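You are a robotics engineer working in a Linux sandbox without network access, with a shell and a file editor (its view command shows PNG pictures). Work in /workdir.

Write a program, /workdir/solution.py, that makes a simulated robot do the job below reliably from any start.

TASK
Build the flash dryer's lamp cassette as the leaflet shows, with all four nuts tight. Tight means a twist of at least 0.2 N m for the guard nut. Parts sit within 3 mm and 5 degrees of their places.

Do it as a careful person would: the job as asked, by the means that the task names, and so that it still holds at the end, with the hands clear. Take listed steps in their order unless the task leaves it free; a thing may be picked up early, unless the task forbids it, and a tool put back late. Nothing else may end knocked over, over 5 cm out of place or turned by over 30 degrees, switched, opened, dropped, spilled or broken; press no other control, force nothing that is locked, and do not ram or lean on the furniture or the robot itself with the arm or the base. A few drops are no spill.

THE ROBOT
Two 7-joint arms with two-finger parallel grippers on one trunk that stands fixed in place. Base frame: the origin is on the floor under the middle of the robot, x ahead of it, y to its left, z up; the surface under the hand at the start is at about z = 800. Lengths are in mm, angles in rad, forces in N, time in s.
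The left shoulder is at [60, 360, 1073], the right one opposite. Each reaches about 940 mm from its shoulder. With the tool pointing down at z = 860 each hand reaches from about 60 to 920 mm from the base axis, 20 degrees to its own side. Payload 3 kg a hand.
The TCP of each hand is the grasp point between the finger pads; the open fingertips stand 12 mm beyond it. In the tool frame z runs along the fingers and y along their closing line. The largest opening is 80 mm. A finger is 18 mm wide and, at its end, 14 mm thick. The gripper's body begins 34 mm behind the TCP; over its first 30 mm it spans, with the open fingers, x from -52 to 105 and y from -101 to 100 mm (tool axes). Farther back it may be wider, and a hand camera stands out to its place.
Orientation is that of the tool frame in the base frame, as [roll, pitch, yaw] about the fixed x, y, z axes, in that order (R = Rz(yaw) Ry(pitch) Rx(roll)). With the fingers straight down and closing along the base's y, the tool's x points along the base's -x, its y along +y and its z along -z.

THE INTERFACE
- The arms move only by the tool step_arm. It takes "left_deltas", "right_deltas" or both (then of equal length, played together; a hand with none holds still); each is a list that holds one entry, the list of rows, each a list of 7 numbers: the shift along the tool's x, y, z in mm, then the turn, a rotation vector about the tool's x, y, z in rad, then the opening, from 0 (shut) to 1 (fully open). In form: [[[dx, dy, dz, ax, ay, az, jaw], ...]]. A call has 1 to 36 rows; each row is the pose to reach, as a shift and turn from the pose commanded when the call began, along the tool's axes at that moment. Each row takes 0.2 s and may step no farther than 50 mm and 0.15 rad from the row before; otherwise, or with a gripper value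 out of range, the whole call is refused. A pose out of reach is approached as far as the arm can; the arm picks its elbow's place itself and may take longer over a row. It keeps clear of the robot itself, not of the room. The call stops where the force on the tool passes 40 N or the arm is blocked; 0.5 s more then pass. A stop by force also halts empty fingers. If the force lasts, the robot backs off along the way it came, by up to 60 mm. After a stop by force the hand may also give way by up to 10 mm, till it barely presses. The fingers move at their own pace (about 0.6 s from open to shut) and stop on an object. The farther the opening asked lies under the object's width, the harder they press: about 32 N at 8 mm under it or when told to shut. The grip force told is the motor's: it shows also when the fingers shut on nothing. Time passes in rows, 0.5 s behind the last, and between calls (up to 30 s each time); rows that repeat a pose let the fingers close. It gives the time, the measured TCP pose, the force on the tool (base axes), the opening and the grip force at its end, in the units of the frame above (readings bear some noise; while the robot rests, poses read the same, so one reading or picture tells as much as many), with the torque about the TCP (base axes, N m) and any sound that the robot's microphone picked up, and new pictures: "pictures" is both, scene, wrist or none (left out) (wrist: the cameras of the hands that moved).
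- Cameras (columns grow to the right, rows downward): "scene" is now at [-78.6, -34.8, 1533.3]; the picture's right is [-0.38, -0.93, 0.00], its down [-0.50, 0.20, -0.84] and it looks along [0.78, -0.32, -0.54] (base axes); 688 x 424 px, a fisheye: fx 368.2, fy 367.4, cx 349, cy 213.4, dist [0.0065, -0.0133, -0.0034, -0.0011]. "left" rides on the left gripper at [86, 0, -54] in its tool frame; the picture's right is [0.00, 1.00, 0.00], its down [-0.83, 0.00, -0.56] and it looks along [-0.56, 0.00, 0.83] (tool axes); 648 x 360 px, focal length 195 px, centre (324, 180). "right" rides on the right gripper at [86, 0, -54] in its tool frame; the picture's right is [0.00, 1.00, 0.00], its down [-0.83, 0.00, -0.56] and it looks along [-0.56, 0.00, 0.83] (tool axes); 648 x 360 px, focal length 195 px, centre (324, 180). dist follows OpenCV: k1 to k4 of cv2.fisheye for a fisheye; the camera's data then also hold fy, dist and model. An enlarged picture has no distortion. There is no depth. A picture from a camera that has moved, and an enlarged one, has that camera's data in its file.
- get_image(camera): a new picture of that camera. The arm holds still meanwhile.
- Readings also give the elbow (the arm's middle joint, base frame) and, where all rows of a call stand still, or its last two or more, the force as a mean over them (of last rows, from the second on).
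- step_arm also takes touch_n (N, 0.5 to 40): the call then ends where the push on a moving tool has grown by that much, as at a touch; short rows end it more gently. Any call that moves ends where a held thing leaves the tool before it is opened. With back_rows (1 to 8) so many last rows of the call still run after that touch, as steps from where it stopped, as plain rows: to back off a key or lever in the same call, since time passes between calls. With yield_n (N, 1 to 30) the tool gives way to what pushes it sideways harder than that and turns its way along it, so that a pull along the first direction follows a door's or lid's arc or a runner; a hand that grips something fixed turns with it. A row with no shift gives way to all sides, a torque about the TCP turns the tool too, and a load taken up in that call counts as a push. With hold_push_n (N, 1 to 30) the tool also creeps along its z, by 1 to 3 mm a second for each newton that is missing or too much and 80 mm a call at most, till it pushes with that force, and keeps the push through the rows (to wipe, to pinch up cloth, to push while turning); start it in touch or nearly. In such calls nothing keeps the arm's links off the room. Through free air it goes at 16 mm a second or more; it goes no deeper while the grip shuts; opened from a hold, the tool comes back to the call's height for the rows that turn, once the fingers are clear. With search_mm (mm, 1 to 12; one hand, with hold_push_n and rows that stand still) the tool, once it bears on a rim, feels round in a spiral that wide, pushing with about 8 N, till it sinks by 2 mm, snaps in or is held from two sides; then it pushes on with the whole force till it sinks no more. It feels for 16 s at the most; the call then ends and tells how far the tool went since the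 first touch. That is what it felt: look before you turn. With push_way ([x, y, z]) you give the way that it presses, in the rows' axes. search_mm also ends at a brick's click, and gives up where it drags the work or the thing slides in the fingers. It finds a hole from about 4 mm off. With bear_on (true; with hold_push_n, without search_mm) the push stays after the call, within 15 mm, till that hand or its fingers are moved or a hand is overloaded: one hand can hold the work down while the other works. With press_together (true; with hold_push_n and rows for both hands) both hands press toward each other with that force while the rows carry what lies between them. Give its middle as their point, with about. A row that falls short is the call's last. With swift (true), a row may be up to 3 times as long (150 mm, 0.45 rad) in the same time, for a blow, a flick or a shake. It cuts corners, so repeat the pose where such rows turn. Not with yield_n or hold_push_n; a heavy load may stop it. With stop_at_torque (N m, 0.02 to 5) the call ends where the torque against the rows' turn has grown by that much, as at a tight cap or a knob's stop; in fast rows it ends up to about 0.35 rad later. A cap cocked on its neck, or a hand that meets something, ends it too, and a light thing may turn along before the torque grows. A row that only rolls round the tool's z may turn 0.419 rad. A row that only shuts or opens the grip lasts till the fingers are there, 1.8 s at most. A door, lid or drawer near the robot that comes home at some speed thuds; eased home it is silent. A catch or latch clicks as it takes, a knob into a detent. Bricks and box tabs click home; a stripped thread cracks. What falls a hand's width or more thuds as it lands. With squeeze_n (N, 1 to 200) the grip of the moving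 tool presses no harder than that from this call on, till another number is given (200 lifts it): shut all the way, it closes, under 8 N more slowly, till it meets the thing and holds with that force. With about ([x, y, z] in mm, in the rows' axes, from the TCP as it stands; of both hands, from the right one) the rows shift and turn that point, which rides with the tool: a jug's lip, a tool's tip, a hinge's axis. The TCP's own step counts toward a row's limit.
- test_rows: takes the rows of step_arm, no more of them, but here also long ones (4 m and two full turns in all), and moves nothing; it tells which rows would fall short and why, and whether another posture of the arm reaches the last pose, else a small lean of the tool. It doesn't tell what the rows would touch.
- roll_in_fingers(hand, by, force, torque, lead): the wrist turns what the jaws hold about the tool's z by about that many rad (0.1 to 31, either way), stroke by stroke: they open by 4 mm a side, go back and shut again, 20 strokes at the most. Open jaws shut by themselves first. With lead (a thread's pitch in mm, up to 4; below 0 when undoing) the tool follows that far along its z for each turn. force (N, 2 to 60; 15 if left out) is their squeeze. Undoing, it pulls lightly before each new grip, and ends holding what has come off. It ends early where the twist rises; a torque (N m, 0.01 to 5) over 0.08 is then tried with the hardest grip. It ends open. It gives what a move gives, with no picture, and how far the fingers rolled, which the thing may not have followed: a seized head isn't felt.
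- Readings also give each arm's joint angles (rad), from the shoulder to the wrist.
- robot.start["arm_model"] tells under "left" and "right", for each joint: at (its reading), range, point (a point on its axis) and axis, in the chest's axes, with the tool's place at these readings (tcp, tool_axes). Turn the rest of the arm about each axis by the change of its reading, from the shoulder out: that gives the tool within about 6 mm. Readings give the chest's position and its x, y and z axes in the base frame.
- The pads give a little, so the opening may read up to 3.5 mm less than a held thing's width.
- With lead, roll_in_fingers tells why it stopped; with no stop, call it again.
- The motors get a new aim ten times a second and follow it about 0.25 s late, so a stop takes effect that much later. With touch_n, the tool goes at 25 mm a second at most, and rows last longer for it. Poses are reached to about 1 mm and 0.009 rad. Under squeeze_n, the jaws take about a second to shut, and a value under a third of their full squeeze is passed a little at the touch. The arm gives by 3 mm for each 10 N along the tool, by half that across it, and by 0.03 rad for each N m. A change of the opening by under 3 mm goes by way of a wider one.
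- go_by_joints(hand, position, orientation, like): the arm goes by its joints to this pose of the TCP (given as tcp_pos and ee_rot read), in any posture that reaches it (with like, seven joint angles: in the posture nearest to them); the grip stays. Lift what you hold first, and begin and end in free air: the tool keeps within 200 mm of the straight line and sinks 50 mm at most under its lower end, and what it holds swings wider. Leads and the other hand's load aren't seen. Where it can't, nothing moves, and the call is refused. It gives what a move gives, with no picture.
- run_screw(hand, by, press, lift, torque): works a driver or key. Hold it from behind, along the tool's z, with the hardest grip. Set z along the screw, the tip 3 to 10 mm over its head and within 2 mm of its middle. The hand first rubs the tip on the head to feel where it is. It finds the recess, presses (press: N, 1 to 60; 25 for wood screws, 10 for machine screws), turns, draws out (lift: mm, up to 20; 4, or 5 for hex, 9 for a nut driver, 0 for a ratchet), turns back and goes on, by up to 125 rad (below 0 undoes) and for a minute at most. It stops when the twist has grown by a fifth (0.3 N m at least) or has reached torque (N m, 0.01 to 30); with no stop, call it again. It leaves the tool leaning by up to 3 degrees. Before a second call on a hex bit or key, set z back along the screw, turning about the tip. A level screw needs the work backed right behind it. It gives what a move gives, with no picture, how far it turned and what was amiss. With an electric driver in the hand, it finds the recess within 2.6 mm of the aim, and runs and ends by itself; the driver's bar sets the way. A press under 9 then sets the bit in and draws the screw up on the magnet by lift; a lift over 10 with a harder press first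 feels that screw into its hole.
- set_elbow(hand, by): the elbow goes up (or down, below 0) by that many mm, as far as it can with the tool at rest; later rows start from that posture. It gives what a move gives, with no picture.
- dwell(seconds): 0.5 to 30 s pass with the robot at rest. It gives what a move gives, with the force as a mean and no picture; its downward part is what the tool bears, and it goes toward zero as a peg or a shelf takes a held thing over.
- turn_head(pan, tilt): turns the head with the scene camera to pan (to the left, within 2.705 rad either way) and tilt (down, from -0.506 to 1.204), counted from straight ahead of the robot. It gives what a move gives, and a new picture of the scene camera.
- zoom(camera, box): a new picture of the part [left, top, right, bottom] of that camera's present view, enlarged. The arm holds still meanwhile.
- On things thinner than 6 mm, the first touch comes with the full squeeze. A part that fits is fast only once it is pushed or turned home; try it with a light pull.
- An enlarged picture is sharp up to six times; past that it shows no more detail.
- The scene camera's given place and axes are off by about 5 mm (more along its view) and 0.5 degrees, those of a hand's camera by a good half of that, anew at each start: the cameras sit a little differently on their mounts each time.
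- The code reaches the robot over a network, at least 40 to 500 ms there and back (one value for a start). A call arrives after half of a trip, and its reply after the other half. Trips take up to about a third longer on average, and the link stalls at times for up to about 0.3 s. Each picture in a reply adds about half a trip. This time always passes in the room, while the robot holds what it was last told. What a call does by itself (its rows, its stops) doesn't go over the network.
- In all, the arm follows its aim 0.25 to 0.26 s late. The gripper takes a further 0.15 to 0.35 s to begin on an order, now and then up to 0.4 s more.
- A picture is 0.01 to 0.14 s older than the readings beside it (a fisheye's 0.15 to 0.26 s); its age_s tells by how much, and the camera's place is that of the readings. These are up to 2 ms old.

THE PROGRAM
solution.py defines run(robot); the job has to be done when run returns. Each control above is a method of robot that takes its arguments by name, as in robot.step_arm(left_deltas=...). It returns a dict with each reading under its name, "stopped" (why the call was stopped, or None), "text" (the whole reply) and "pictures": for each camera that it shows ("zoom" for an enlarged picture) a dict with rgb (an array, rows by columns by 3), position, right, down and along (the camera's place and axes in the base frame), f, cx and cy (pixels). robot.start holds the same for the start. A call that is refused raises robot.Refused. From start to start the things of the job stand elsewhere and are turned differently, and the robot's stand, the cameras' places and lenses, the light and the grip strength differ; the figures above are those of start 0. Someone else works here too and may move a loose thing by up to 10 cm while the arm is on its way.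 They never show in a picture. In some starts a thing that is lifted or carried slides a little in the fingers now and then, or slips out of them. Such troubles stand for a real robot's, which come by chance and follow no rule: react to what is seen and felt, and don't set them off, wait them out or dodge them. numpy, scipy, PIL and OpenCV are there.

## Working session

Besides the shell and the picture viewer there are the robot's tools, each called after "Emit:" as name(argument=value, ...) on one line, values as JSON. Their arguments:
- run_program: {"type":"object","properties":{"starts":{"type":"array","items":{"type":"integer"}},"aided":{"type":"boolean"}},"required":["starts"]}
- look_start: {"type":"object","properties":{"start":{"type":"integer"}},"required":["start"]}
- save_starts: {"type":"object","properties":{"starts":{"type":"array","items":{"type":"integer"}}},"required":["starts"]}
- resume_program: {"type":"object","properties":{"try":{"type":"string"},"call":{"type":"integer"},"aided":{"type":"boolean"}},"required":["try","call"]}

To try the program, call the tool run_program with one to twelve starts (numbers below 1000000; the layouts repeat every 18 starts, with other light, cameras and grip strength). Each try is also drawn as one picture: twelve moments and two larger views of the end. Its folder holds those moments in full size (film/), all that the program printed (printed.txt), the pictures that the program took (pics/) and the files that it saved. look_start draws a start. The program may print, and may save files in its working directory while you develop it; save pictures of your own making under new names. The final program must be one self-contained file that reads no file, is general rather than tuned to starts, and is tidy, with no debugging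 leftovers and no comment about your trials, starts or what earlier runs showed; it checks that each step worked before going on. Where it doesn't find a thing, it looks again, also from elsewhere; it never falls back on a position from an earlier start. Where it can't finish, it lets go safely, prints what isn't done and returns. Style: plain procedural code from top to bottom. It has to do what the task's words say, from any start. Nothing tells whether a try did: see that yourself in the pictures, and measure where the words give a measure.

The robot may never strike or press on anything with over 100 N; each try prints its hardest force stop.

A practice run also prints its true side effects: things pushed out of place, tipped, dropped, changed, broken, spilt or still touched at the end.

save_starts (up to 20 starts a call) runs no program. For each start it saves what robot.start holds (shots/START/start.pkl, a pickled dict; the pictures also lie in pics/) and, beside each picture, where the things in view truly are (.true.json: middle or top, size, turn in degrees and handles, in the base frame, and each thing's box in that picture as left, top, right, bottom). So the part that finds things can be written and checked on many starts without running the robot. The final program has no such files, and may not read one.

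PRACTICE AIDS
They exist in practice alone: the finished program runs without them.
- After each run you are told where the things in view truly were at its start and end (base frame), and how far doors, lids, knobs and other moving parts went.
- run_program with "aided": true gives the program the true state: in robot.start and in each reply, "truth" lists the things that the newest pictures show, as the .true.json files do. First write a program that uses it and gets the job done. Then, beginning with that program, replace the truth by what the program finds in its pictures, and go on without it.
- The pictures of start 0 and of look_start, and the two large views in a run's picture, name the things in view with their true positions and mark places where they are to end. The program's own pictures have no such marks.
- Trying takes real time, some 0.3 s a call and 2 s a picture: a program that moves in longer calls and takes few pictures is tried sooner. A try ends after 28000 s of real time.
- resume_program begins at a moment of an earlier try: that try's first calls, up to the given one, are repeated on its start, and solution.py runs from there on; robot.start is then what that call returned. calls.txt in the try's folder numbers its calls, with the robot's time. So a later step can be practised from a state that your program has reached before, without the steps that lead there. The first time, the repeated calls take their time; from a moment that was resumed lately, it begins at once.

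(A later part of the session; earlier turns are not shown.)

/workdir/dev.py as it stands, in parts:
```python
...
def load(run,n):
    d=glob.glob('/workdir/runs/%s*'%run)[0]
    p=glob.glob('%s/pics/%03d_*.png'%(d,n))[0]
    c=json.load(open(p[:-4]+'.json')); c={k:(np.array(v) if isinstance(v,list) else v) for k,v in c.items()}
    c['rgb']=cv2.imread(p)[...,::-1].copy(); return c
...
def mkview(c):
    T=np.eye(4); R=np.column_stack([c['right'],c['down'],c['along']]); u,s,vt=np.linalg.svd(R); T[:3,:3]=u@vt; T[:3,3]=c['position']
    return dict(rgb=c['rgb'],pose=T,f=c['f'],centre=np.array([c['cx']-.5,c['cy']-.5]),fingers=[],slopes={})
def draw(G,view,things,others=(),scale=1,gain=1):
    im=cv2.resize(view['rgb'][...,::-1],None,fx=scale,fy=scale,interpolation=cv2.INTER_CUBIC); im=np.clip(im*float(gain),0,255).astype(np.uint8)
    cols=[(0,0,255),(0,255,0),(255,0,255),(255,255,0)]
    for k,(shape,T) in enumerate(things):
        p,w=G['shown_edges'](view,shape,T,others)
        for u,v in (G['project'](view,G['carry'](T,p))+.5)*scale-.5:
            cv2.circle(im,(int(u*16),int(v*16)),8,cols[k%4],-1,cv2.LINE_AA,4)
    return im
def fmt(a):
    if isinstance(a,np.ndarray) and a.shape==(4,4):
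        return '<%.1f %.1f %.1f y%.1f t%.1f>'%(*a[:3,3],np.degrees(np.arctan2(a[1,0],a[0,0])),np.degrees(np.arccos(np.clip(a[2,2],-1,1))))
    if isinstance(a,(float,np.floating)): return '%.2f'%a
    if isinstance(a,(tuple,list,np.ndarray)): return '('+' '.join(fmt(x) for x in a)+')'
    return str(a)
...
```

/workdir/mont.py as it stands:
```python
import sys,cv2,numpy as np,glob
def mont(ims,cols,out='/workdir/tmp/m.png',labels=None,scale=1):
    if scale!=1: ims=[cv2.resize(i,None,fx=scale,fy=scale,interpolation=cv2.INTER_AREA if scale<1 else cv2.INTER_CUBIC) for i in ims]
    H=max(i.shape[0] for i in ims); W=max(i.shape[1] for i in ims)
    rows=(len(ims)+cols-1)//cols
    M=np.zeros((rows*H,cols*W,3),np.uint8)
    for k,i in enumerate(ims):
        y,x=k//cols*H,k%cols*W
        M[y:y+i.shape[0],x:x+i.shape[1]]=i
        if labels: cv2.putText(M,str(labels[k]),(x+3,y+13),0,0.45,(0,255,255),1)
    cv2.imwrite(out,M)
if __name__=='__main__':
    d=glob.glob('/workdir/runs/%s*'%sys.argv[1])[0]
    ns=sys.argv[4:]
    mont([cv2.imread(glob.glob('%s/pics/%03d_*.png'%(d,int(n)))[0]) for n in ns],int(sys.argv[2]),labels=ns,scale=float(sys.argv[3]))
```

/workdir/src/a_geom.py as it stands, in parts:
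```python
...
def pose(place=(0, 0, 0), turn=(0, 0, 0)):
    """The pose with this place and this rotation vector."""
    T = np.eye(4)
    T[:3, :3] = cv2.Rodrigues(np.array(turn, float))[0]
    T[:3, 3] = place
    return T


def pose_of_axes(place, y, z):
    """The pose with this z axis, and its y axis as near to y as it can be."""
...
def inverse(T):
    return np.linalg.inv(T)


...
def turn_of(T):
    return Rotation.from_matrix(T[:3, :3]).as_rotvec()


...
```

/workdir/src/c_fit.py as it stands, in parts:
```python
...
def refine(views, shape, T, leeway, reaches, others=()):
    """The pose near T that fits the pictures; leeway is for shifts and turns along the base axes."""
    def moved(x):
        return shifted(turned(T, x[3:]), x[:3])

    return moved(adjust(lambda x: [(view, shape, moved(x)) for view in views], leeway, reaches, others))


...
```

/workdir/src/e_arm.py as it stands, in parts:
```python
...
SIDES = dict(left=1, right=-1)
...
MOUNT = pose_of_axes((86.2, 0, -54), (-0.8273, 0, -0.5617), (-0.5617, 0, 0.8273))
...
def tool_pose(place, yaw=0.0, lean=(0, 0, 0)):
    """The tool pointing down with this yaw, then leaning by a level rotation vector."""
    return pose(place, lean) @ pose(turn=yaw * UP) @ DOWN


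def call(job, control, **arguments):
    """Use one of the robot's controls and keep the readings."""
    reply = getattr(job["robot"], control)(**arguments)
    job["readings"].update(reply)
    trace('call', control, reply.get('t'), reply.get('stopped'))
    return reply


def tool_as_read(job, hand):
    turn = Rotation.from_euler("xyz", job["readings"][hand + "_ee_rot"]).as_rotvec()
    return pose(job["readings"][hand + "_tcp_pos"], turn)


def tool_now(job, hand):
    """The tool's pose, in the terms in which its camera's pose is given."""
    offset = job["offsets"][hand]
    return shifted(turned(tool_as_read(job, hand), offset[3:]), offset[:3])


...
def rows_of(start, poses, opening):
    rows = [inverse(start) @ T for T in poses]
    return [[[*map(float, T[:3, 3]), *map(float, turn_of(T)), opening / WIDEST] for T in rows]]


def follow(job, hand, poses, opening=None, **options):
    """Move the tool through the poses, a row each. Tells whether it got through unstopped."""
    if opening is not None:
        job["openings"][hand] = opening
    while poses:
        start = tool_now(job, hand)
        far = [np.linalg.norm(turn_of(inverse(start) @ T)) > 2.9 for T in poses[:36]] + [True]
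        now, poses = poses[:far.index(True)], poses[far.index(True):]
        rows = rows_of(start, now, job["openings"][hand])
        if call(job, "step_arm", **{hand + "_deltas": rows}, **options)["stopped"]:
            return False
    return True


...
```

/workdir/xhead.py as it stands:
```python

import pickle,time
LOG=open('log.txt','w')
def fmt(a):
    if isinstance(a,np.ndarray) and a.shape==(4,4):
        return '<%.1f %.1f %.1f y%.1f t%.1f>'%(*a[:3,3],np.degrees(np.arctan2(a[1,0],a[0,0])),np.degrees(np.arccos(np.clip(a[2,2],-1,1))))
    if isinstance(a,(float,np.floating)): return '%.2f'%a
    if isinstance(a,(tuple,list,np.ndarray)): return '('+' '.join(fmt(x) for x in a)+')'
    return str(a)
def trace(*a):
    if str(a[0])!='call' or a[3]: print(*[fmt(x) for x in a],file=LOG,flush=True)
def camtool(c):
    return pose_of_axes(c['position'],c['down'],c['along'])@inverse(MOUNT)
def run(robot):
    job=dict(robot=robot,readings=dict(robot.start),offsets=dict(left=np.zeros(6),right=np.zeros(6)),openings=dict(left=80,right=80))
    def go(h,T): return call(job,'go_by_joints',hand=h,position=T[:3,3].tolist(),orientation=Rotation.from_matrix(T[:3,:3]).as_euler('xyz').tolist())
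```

View /workdir/tmp/m.png

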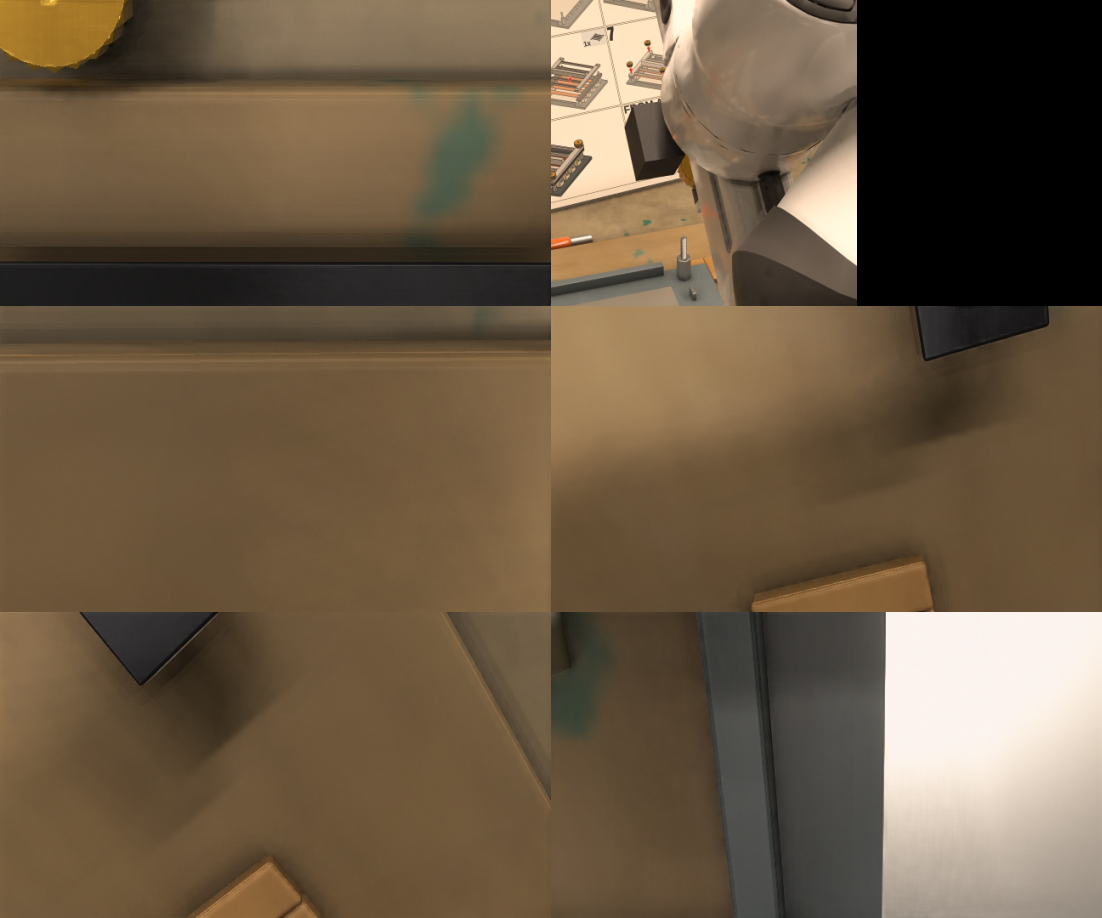

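```bash
cd /workdir && sed -n 14,24p runs/009*/calls.txt | cut -c1-80; stat -c '%y %n' runs/006*/solution.py runs/006*/log.pkl runs/006*/pics/003_scene.png | cut -c12-19,36-; cat > x2.py <<'E'
    h='right';R=job['readings'];job['offsets'][h][:3]=(1,-.1,.2);job['openings'][h]=0
    def st(*a): trace(*a,tool_now(job,h),R[h+'_contact_force'],R[h+'_wrist_torque'],R[h+'_finger_gap'],R[h+'_gripper_force'],R['t'],R[h+'_joint angles'][6],[l for l in R['text'].split('\n') if 'sound' in l or 'hear' in l])
    st('begin')
    call(job,'zoom',camera=h,box=[270,225,378,285])
    p=np.array([587,-268,883.]);y0=np.radians(205);y1=np.radians(-95);y=np.radians(-104)
    def arc(a,b,z0,z1,step=.4):
        n=int(abs(b-a)/step)+1
        return [tool_pose((p[0],p[1],z0+(z1-z0)*k/n),a+(b-a)*k/n) for k in range(1,n+1)]
    for k in range(10):
        T=tool_now(job,h);follow(job,h,[T]+arc(y,y0,p[2],p[2]),36)
        T=tool_pose(p,y0);follow(job,h,[T]);follow(job,h,[tool_now(job,h)],0);st('shut')
        z=p[2]-(y0-y1)/6.283
        ok=follow(job,h,arc(y0,y1,p[2],z),stop_at_torque=.12);st('turned');p[2]=z;y=y1
        if k%3==0: call(job,'zoom',camera=h,box=[270,225,378,285])
        if not ok: break
    for k in range(14):
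        T=tool_now(job,h)@pose(turn=(0,0,.06 if k<8 else .2));follow(job,h,[T]*3);st('more')
    trace(R['text'][-700:])
    call(job,'zoom',camera=h,box=[270,225,378,285])
E
cat src/a_geom.py src/e_arm.py xhead.py x2.py > solution.py
```

```text
14 23.9 s get_image
15 25.1 s step_arm
16 25.4 s zoom
17 26.7 s step_arm
18 26.9 s zoom
19 28.4 s step_arm
20 29.9 s step_arm
21 31.2 s step_arm
22 69.1 s roll_in_fingers
23 69.3 s zoom
24 99.5 s roll_in_fingers
15:42:20 runs/006_start13/solution.py
15:42:19 runs/006_start2/solution.py
15:42:21 runs/006_start4/solution.py
15:42:21 runs/006_start5/solution.py
15:43:06 runs/006_start13/log.pkl
15:42:55 runs/006_start2/log.pkl
15:42:46 runs/006_start4/log.pkl
15:42:58 runs/006_start5/log.pkl
00:00:00 runs/006_start2/pics/003_scene.png
00:00:00 runs/006_start4/pics/003_scene.png
00:00:00 runs/006_start5/pics/003_scene.png
```

Emit:
resume_program(try="009_start4", call=21, aided=true)

```text
start 4: the program crashed; ended at 59 s after 16 calls; force stops 0; side effects: none; picture: runs/010_start4/film.png
truly, at the start (base frame, mm): lamp saddle middle [602.0, -35.0, 824.0], turned -177.0 degrees; lamp saddle middle [905.0, 91.0, 812.0], turned -59.0 degrees; lamp saddle middle [871.0, 171.0, 812.0], turned 150.0 degrees; lamp saddle middle [627.0, 103.0, 824.0], turned 40.0 degrees; lamp saddle middle [502.0, 191.0, 818.0], turned 123.0 degrees; lamp saddle middle [536.0, -179.0, 824.0], turned 179.0 degrees; lamp saddle middle [705.0, 78.0, 824.0], turned -123.0 degrees; lamp saddle middle [670.0, 34.0, 824.0], turned -155.0 degrees; quartz lamp middle [652.0, 236.0, 807.0], turned 3.0 degrees; quartz lamp middle [754.0, 80.0, 829.0], turned -90.0 degrees; quartz lamp middle [792.0, 80.0, 829.0], turned -90.0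 degrees; quartz lamp middle [867.0, -98.0, 806.0], turned 91.0 degrees; keeper bar middle [547.0, 80.0, 825.0], turned -90.0 degrees; keeper bar middle [547.0, -440.0, 825.0], turned -90.0 degrees; lamp guard middle [745.0, -440.0, 822.0], turned -90.0 degrees; guard nut middle [583.0, -438.0, 820.0], turned -1.0 degrees
truly, at the end (base frame, mm): lamp saddle middle [602.0, -35.0, 824.0], turned -177.0 degrees; lamp saddle middle [905.0, 91.0, 812.0], turned -59.0 degrees; lamp saddle middle [871.0, 171.0, 812.0], turned 150.0 degrees; lamp saddle middle [627.0, 103.0, 824.0], turned 40.0 degrees; lamp saddle middle [501.0, 191.0, 818.0], turned 123.0 degrees; lamp saddle middle [536.0, -179.0, 824.0], turned 179.0 degrees; lamp saddle middle [705.0, 78.0, 824.0], turned -123.0 degrees; lamp saddle middle [670.0, 34.0, 824.0], turned -155.0 degrees; quartz lamp middle [652.0, 236.0, 807.0], turned 3.0 degrees; quartz lamp middle [754.0, 80.0, 829.0], turned -90.0 degrees; quartz lamp middle [792.0, 80.0, 829.0], turned -90.0 degrees; quartz lamp middle [867.0, -98.0, 806.0], turned 91.0 degrees; keeper bar middle [547.0, 80.0, 825.0], turned -90.0 degrees; keeper bar middle [547.0, -440.0, 825.0], turned -90.0 degrees; lamp guard middle [745.0, -440.0, 822.0], turned -90.0 degrees; guard nut middle [586.0, -268.0, 874.0], turned 17.0 degrees
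Traceback (most recent call last):
  File "solution.py", line 250, in run
    T=tool_now(job,h);follow(job,h,[T]+arc(y,y0,p[2],p[2]),36)
                      ~~~~~~^^^^^^^^^^^^^^^^^^^^^^^^^^^^^^^^^^
  File "solution.py", line 218, in follow
    if call(job, "step_arm", **{hand + "_deltas": rows}, **options)["stopped"]:
       ~~~~^^^^^^^^^^^^^^^^^^^^^^^^^^^^^^^^^^^^^^^^^^^^^^^^^^^^^^^^
  File "solution.py", line 181, in call
    reply = getattr(job["robot"], control)(**arguments)
Refused: row 1 steps farther than a row can; nothing moved
```

```bash
cd /workdir; cat $(ls -d runs/* | tail -1)/log.txt | cut -c1-220; ls $(ls -d runs/* | tail -1)/pics | grep png | tr '\n' ' '
```

```text
begin <588.7 -267.7 882.8 y76.2 t179.9> (2.90 -0.70 1.40) (-0.05 0.02 -0.03) 26.30 37.90 31.20 1.96 ()
shut <587.4 -268.5 883.5 y24.5 t179.7> (-0.30 -0.30 0.10) (0.02 -0.04 0.03) 26.20 37.80 38.70 -3.17 ()
turned <587.2 -269.3 882.5 y84.8 t179.9> (5.00 -0.70 2.20) (0.01 0.03 -0.02) 26.20 38.00 43.00 1.80 ()
shut <587.0 -268.4 881.8 y24.5 t179.8> (1.40 -2.10 0.10) (0.02 -0.03 -0.01) 24.40 38.20 51.00 -3.18 ()
turned <587.2 -268.5 880.9 y84.8 t179.8> (3.30 -3.00 0.00) (-0.02 -0.03 0.04) 24.40 37.60 55.30 1.80 ()
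028_zoom.png 037_zoom.png 
```

```bash
cd /workdir && python3 - <<'E'
s=open('src/e_arm.py').read()
a=s.index("    while poses:");b=s.index("        if call(job, \"step_arm\"")
s=s[:a]+"""    for first in range(0, len(poses), 36):
        rows = rows_of(tool_now(job, hand), poses[first:first + 36], job["openings"][hand])
"""+s[b:]
open('src/e_arm.py','w').write(s)
s=open('x2.py').read()
s=s.replace("for k in range(1,n+1)]","for k in range(0,n+1)]")
open('x2.py','w').write(s)
E
cat src/a_geom.py src/e_arm.py xhead.py x2.py > solution.py
```

```text
(no output)
```

Emit:
resume_program(try="009_start4", call=21)

```text
start 4: the program ran to its end; ended at 147 s after 55 calls; force stops 0; side effects: lc nut0 is still touched; picture: runs/011_start4/film.png
truly, at the start (base frame, mm): lamp saddle middle [602.0, -35.0, 824.0], turned -177.0 degrees; lamp saddle middle [905.0, 91.0, 812.0], turned -59.0 degrees; lamp saddle middle [871.0, 171.0, 812.0], turned 150.0 degrees; lamp saddle middle [627.0, 103.0, 824.0], turned 40.0 degrees; lamp saddle middle [502.0, 191.0, 818.0], turned 123.0 degrees; lamp saddle middle [536.0, -179.0, 824.0], turned 179.0 degrees; lamp saddle middle [705.0, 78.0, 824.0], turned -123.0 degrees; lamp saddle middle [670.0, 34.0, 824.0], turned -155.0 degrees; quartz lamp middle [652.0, 236.0, 807.0], turned 3.0 degrees; quartz lamp middle [754.0, 80.0, 829.0], turned -90.0 degrees; quartz lamp middle [792.0, 80.0, 829.0], turned -90.0 degrees; quartz lamp middle [867.0, -98.0, 806.0], turned 91.0 degrees; keeper bar middle [547.0, 80.0, 825.0], turned -90.0 degrees; keeper bar middle [547.0, -440.0, 825.0], turned -90.0 degrees; lamp guard middle [745.0, -440.0, 822.0], turned -90.0 degrees; guard nut middle [583.0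, -438.0, 820.0], turned -1.0 degrees
truly, at the end (base frame, mm): lamp saddle middle [602.0, -35.0, 824.0], turned -177.0 degrees; lamp saddle middle [905.0, 91.0, 812.0], turned -59.0 degrees; lamp saddle middle [871.0, 171.0, 812.0], turned 150.0 degrees; lamp saddle middle [627.0, 103.0, 824.0], turned 40.0 degrees; lamp saddle middle [501.0, 191.0, 818.0], turned 124.0 degrees; lamp saddle middle [535.0, -179.0, 824.0], turned 179.0 degrees; lamp saddle middle [705.0, 78.0, 824.0], turned -123.0 degrees; lamp saddle middle [670.0, 34.0, 824.0], turned -155.0 degrees; quartz lamp middle [652.0, 236.0, 807.0], turned 3.0 degrees; quartz lamp middle [753.0, 80.0, 829.0], turned -90.0 degrees; quartz lamp middle [791.0, 80.0, 829.0], turned -90.0 degrees; quartz lamp middle [867.0, -98.0, 806.0], turned 91.0 degrees; keeper bar middle [547.0, 80.0, 825.0], turned -90.0 degrees; keeper bar middle [546.0, -440.0, 825.0], turned -90.0 degrees; lamp guard middle [744.0, -440.0, 822.0], turned -90.0 degrees; guard nut middle [586.0, -267.0, 870.0], turned -16.0 degrees
```

```bash
cd /workdir; cat $(ls -d runs/* | tail -1)/log.txt | cut -c1-220; ls $(ls -d runs/* | tail -1)/pics | grep png | tr '\n' ' '
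```

```text
begin <588.7 -267.7 882.8 y76.2 t179.9> (2.90 -0.70 1.40) (-0.05 0.02 -0.03) 26.30 37.90 31.20 1.96 ()
shut <586.7 -268.4 882.3 y24.5 t179.9> (0.20 -1.60 -0.80) (-0.02 0.02 0.01) 26.30 38.20 38.10 -3.16 ()
turned <587.5 -269.9 881.7 y84.7 t179.9> (-1.50 -3.50 0.40) (0.00 -0.10 -0.01) 26.30 37.40 41.90 1.80 ()
shut <587.6 -268.4 881.3 y24.4 t179.8> (1.20 -0.20 0.90) (-0.01 0.01 0.04) 24.60 38.60 49.20 -3.17 ()
turned <587.4 -268.5 880.4 y85.2 t179.9> (4.80 -0.40 -0.30) (0.03 0.03 -0.03) 24.60 37.70 53.00 1.79 ()
shut <588.0 -268.3 881.4 y24.6 t179.9> (1.20 -2.10 -0.20) (-0.05 -0.03 -0.02) 25.80 38.30 59.90 -3.19 ()
turned <587.3 -267.8 880.3 y84.4 t179.9> (2.00 -3.30 0.30) (-0.02 0.01 0.01) 25.80 38.30 63.70 1.79 ()
shut <586.8 -268.5 879.3 y24.5 t179.9> (0.30 -0.40 0.60) (0.01 -0.02 0.04) 26.00 37.80 70.40 -3.19 ()
turned <587.2 -268.6 878.8 y84.6 t179.7> (4.50 -1.80 1.00) (0.01 -0.04 0.02) 26.00 37.60 74.40 1.79 ()
shut <588.1 -268.1 879.7 y24.6 t179.7> (0.80 -0.20 -0.30) (-0.03 -0.03 0.00) 24.60 38.00 81.70 -3.20 ()
turned <587.0 -267.6 878.9 y85.1 t180.0> (6.00 0.60 -0.60) (-0.03 -0.02 -0.06) 24.60 38.10 85.50 1.78 ()
shut <586.2 -269.1 878.1 y24.8 t179.8> (-0.80 1.00 -0.30) (-0.02 -0.02 0.02) 25.90 37.80 92.40 -3.20 ()
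turned <587.2 -269.7 877.2 y84.8 t180.0> (0.70 -4.90 -0.40) (-0.02 -0.03 -0.03) 25.90 38.00 96.20 1.77 ()
shut <587.3 -268.2 878.2 y24.6 t179.9> (1.40 -2.10 0.40) (-0.05 -0.06 -0.01) 26.10 37.80 102.90 -3.19 ()
turned <587.1 -266.1 877.6 y85.7 t180.0> (1.70 1.30 0.30) (0.06 -0.03 0.37) 25.80 38.20 106.70 1.76 ()
shut <587.0 -267.9 877.4 y24.8 t179.8> (-0.10 -1.70 -0.30) (0.00 -0.01 0.04) 26.10 38.50 114.30 -3.18 ()
turned <586.7 -268.5 876.4 y85.6 t179.8> (-4.20 -0.70 1.60) (0.01 -0.14 0.53) 26.00 37.70 118.10 1.75 ()
shut <588.1 -266.9 876.1 y24.8 t179.7> (1.50 -1.70 0.80) (-0.03 -0.01 0.01) 26.10 38.30 125.00 -3.17 ()
call step_arm 126.20 stopped in row 2 (right hand): the torque grew by the amount asked; the commanded pose is now the measured one
turned <586.6 -267.7 875.7 y24.3 t179.9> (-4.20 -4.70 2.20) (-0.02 -0.07 -0.13) 25.10 38.30 126.20 -3.17 ()
more <587.0 -267.6 875.9 y21.4 t179.8> (-2.80 0.60 0.10) (0.04 -0.01 0.15) 24.60 37.90 127.60 -3.13 ()
more <587.0 -267.6 875.9 y18.4 t179.8> (-3.50 0.90 -0.30) (0.00 -0.04 0.21) 24.60 38.40 129.00 -3.08 ()
more <587.1 -267.6 875.9 y15.1 t179.8> (-4.60 -0.90 0.90) (0.03 -0.07 0.27) 24.60 37.90 130.40 -3.02 ()
more <587.1 -267.7 875.9 y11.5 t179.7> (-3.80 0.20 0.80) (-0.02 -0.04 0.25) 24.60 37.70 131.80 -2.96 ()
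more <587.2 -267.7 875.9 y8.1 t179.6> (-3.70 -0.10 0.90) (-0.03 0.02 0.24) 24.60 37.80 133.10 -2.91 ()
more <587.8 -267.5 875.9 y5.2 t179.7> (-1.90 -1.50 0.40) (0.05 0.03 0.65) 24.60 37.60 134.50 -2.86 ()
more <587.7 -267.4 875.9 y1.6 t179.9> (-0.40 -0.40 -2.20) (-0.06 0.03 0.61) 25.10 37.90 136.70 -2.80 ()
more <587.7 -267.5 876.1 y-1.8 t179.8> (0.20 -1.00 -4.80) (0.03 0.03 0.51) 25.50 37.80 138.00 -2.75 ()
more <588.0 -267.8 876.6 y-13.8 t179.8> (-0.10 -1.30 -0.90) (0.00 0.03 0.25) 26.40 37.80 139.40 -2.56 ()
more <587.5 -267.7 876.7 y-25.3 t179.7> (1.50 0.00 0.10) (0.01 0.00 0.09) 26.00 38.60 140.80 -2.37 ()
more <587.2 -267.9 876.7 y-37.4 t180.0> (3.50 -0.20 -0.70) (-0.04 0.01 -0.05) 24.50 38.40 142.20 -2.17 ()
more <586.7 -267.4 876.6 y-47.4 t179.9> (-0.90 -2.60 1.10) (-0.01 -0.05 0.52) 25.50 38.00 143.50 -2.00 ()
more <586.6 -267.0 876.7 y-59.4 t179.8> (-0.60 -2.00 0.20) (0.02 0.01 0.19) 26.10 38.70 144.90 -1.81 ()
more <586.7 -266.8 876.7 y-71.3 t179.8> (-2.60 -2.70 -0.10) (-0.02 0.08 0.05) 25.70 38.50 146.30 -1.61 ()
ger_gap: 80.2
left_gripper_force: 0.1
left_joint angles: [-0.04, -0.464, -0.62, 2.431, -0.295, 1.121, -0.476]
left_elbow: [-23.0, 403.3, 1384.2]
right_tcp_pos: [585.7, -266.7, 876.5]
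right_ee_rot: [3.138, -0.002, -1.244]
right_contact_force: [-2.6, -2.7, -0.1]
right_mean force: [-3.45, -3.29, 0.2]
right_wrist_torque: [-0.02, 0.08, 0.05]
right_finger_gap: 25.7
right_gripper_force: 38.5
right_joint angles: [-0.164, 0.284, 0.332, 2.278, -0.166, 0.604, -1.606]
right_elbow: [228.0, -360.2, 1352.3]
right joints allow a turn about the tool's z of: [3.84, -2.618]
chest position: [-0.0, 0.0, 1073.1]
chest axes: [[1.0, 0.0, 0.0], [0.0, 1.0, 0.0001], [0.0, -0.0001, 1.0]]
head pan, tilt: [-0.302, 0.602]
029_zoom.png 036_zoom.png 055_zoom.png 073_zoom.png 101_zoom.png 
```

```bash
cd /workdir
python3 - <<'E'
from dev import *
for f in 'a_geom b_models c_fit e_arm'.split(): exec(open(f'src/{f}.py').read())
ims=[]
for n,z in ((29,877),(101,870)):
    v=mkview(load('011',n));T=refine([v],SHAPES['nut'],pose((587,-268,z)),(3,3,3,.02,.02,.01),(3,2,1,.5,.3));print(fmt(T))
    ims+= [np.clip(v['rgb'][...,::-1]*1.3,0,255).astype('uint8'),draw(globals(),v,[(SHAPES['nut'],T)],gain=1.3)]
mont(ims,2)
E
```

```text
<589.0 -270.5 874.4 y-0.0 t0.2>
<584.8 -266.0 868.7 y0.0 t0.4>
```

View /workdir/tmp/m.png

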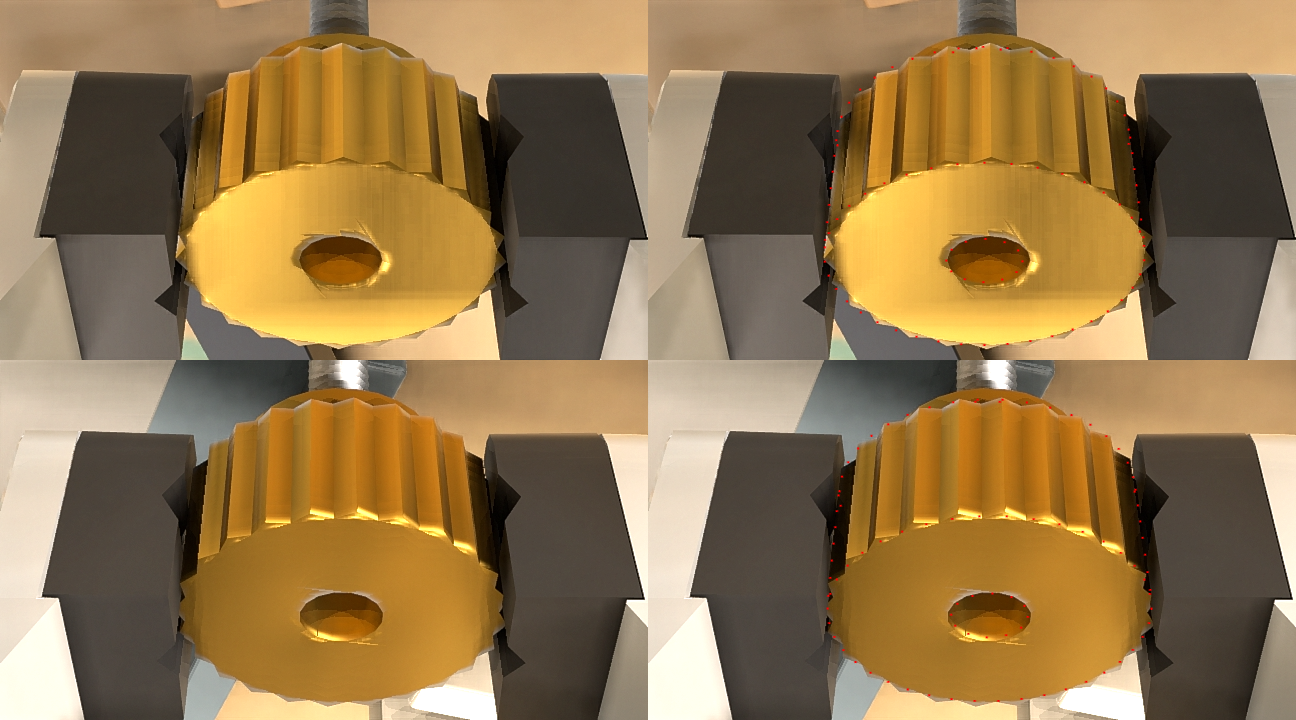

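```bash
cd /workdir && cat t6.py | cut -c1-330 && python3 - <<'E'
from dev import *
for f in 'a_geom b_models c_fit e_arm'.split(): exec(open(f'src/{f}.py').read())
c=load('011',29);print({k:v for k,v in c.items() if k!='rgb'})
c=load('006_start4',4);print({k:v for k,v in c.items() if k!='rgb'})
M=[]
for s in range(18):
    S=pickle.load(open(f'shots/{s}/start.pkl','rb'))
    for h in SIDES:
        c=S['pictures'][h];X=inverse(tool_as_read(dict(readings=S),h))@pose_of_axes(c['position'],c['down'],c['along'])@inverse(MOUNT)
        M.append([*X[:3,3],*turn_of(X)*1000,c['f'],c['cx'],c['cy'],*S['chest position'],*S[h+'_tcp_pos']])
print(np.min(M,0),np.max(M,0),sep='\n');print(type(S['pictures']['left']['position']),type(S['left_tcp_pos']))
E
```

```text
from dev import *
for f in 'a_geom b_models c_fit'.split(): exec(open(f'src/{f}.py').read())
O=pickle.load(open('tmp/sc.pkl','rb'))
def feat(rgb):
    l=np.log(rgb.astype(np.float32)+6); return np.stack([l[...,1],l[...,0]-l[...,1],l[...,2]-l[...,1]],-1)
ims=[]
for s,(V,C) in O.items():
    L=pickle.load(open(f'runs/006_start{s}/log.pkl','rb'))
    X,Y=np.meshgrid(np.arange(330,-230,-1.5),np.arange(520,-520,-1.5),indexing='ij');P=np.dstack([X,Y,0*X-8])+L['C'];im=np.zeros(X.shape+(3,),np.uint8)
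    for v in V[::-1]:
        uv=project(v,P);ok=((uv>0)&(uv<687)).all(-1);im[ok]=sample(v['rgb'],uv)[ok]
    F=feat(im);board=(abs(Y)<385)&(abs(Y)>125)&(X>-155)&(X<175);ref=np.median(F[board],0);F-=ref
    q=lambda a:np.percentile(a,[5,50,95],axis=0).T.ravel()
    print('start',s,ref);print(' table',q(F[(abs(Y)>440)&(abs(Y)<480)&(X<240)&(X>-150)]));print(' plate',q(F[(abs(Y)>98)&(abs(Y)<112)&(abs(X)<80)]));print(' refl ',q(F[(abs(Y)<60)&(abs(X)<60)]));print(' leaf ',q(F[(abs(Y)<60)&(X>290)]))
    acc={}
    for t in L['truth']:
        k=t['name'].split()[-1]
        if t['tilt']>12: continue
        T=pose(t['centre'],(0,0,(t['yaw']+90*(k=='guard'))*DEG));v=min(V[:5],key=lambda v:abs(project(v,T[:3,3])-344).max())
        uv=np.dstack(np.meshgrid(np.arange(0,688,3),np.arange(0,688,3))).reshape(-1,2);Q=at_height(v,uv,780)
        m=hidden_by(SHAPES[k],carry(inverse(T),Q),carry(inverse(T),v['pose'][:3,3]));acc.setdefault(k,[]).append(feat(v['rgb'][uv[m,1],uv[m,0]])-ref)
    for k in acc: print(' %-5s'%k[:5],q(np.vstack(acc[k])))
    if s in (2,13): ims+=[im[...,::-1],np.clip(128+F*(150,300,200),0,255).astype(np.uint8)[...,[2,0,1]]]
mont(ims,2)
{'position': array([ 609.2, -183.8,  936.5]), 'right': array([ 0.97, -0.24,  0.  ]), 'down': array([-0.2 , -0.8 ,  0.56]), 'along': array([-0.13, -0.55, -0.83]), 'f': 1168.6, 'cx': 324.0, 'cy': -270.0, 'age_s': 0.018}
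{'position': array([ -79. ,   -4.5, 1516.8]), 'right': array([-0.05, -1.  ,  0.  ]), 'down': array([-0.69,  0.04, -0.73]), 'along': array([ 0.72, -0.04, -0.69]), 'f': 2566.5, 'cx': 1080.6, 'cy': 361.6, 'age_s': 0.224}
[  -1.2    -0.64   -0.37   -3.01   -2.75   -2.41  194.8   324.    180.     -0.2    -0.1  1072.8   406.8  -262.8  1049.  ]
[   1.62    1.65    0.54    1.96    1.      2.23  194.8   324.    180.      0.2     0.2  1073.1   631.    390.   1157.7 ]
<class 'numpy.ndarray'> <class 'list'>
```

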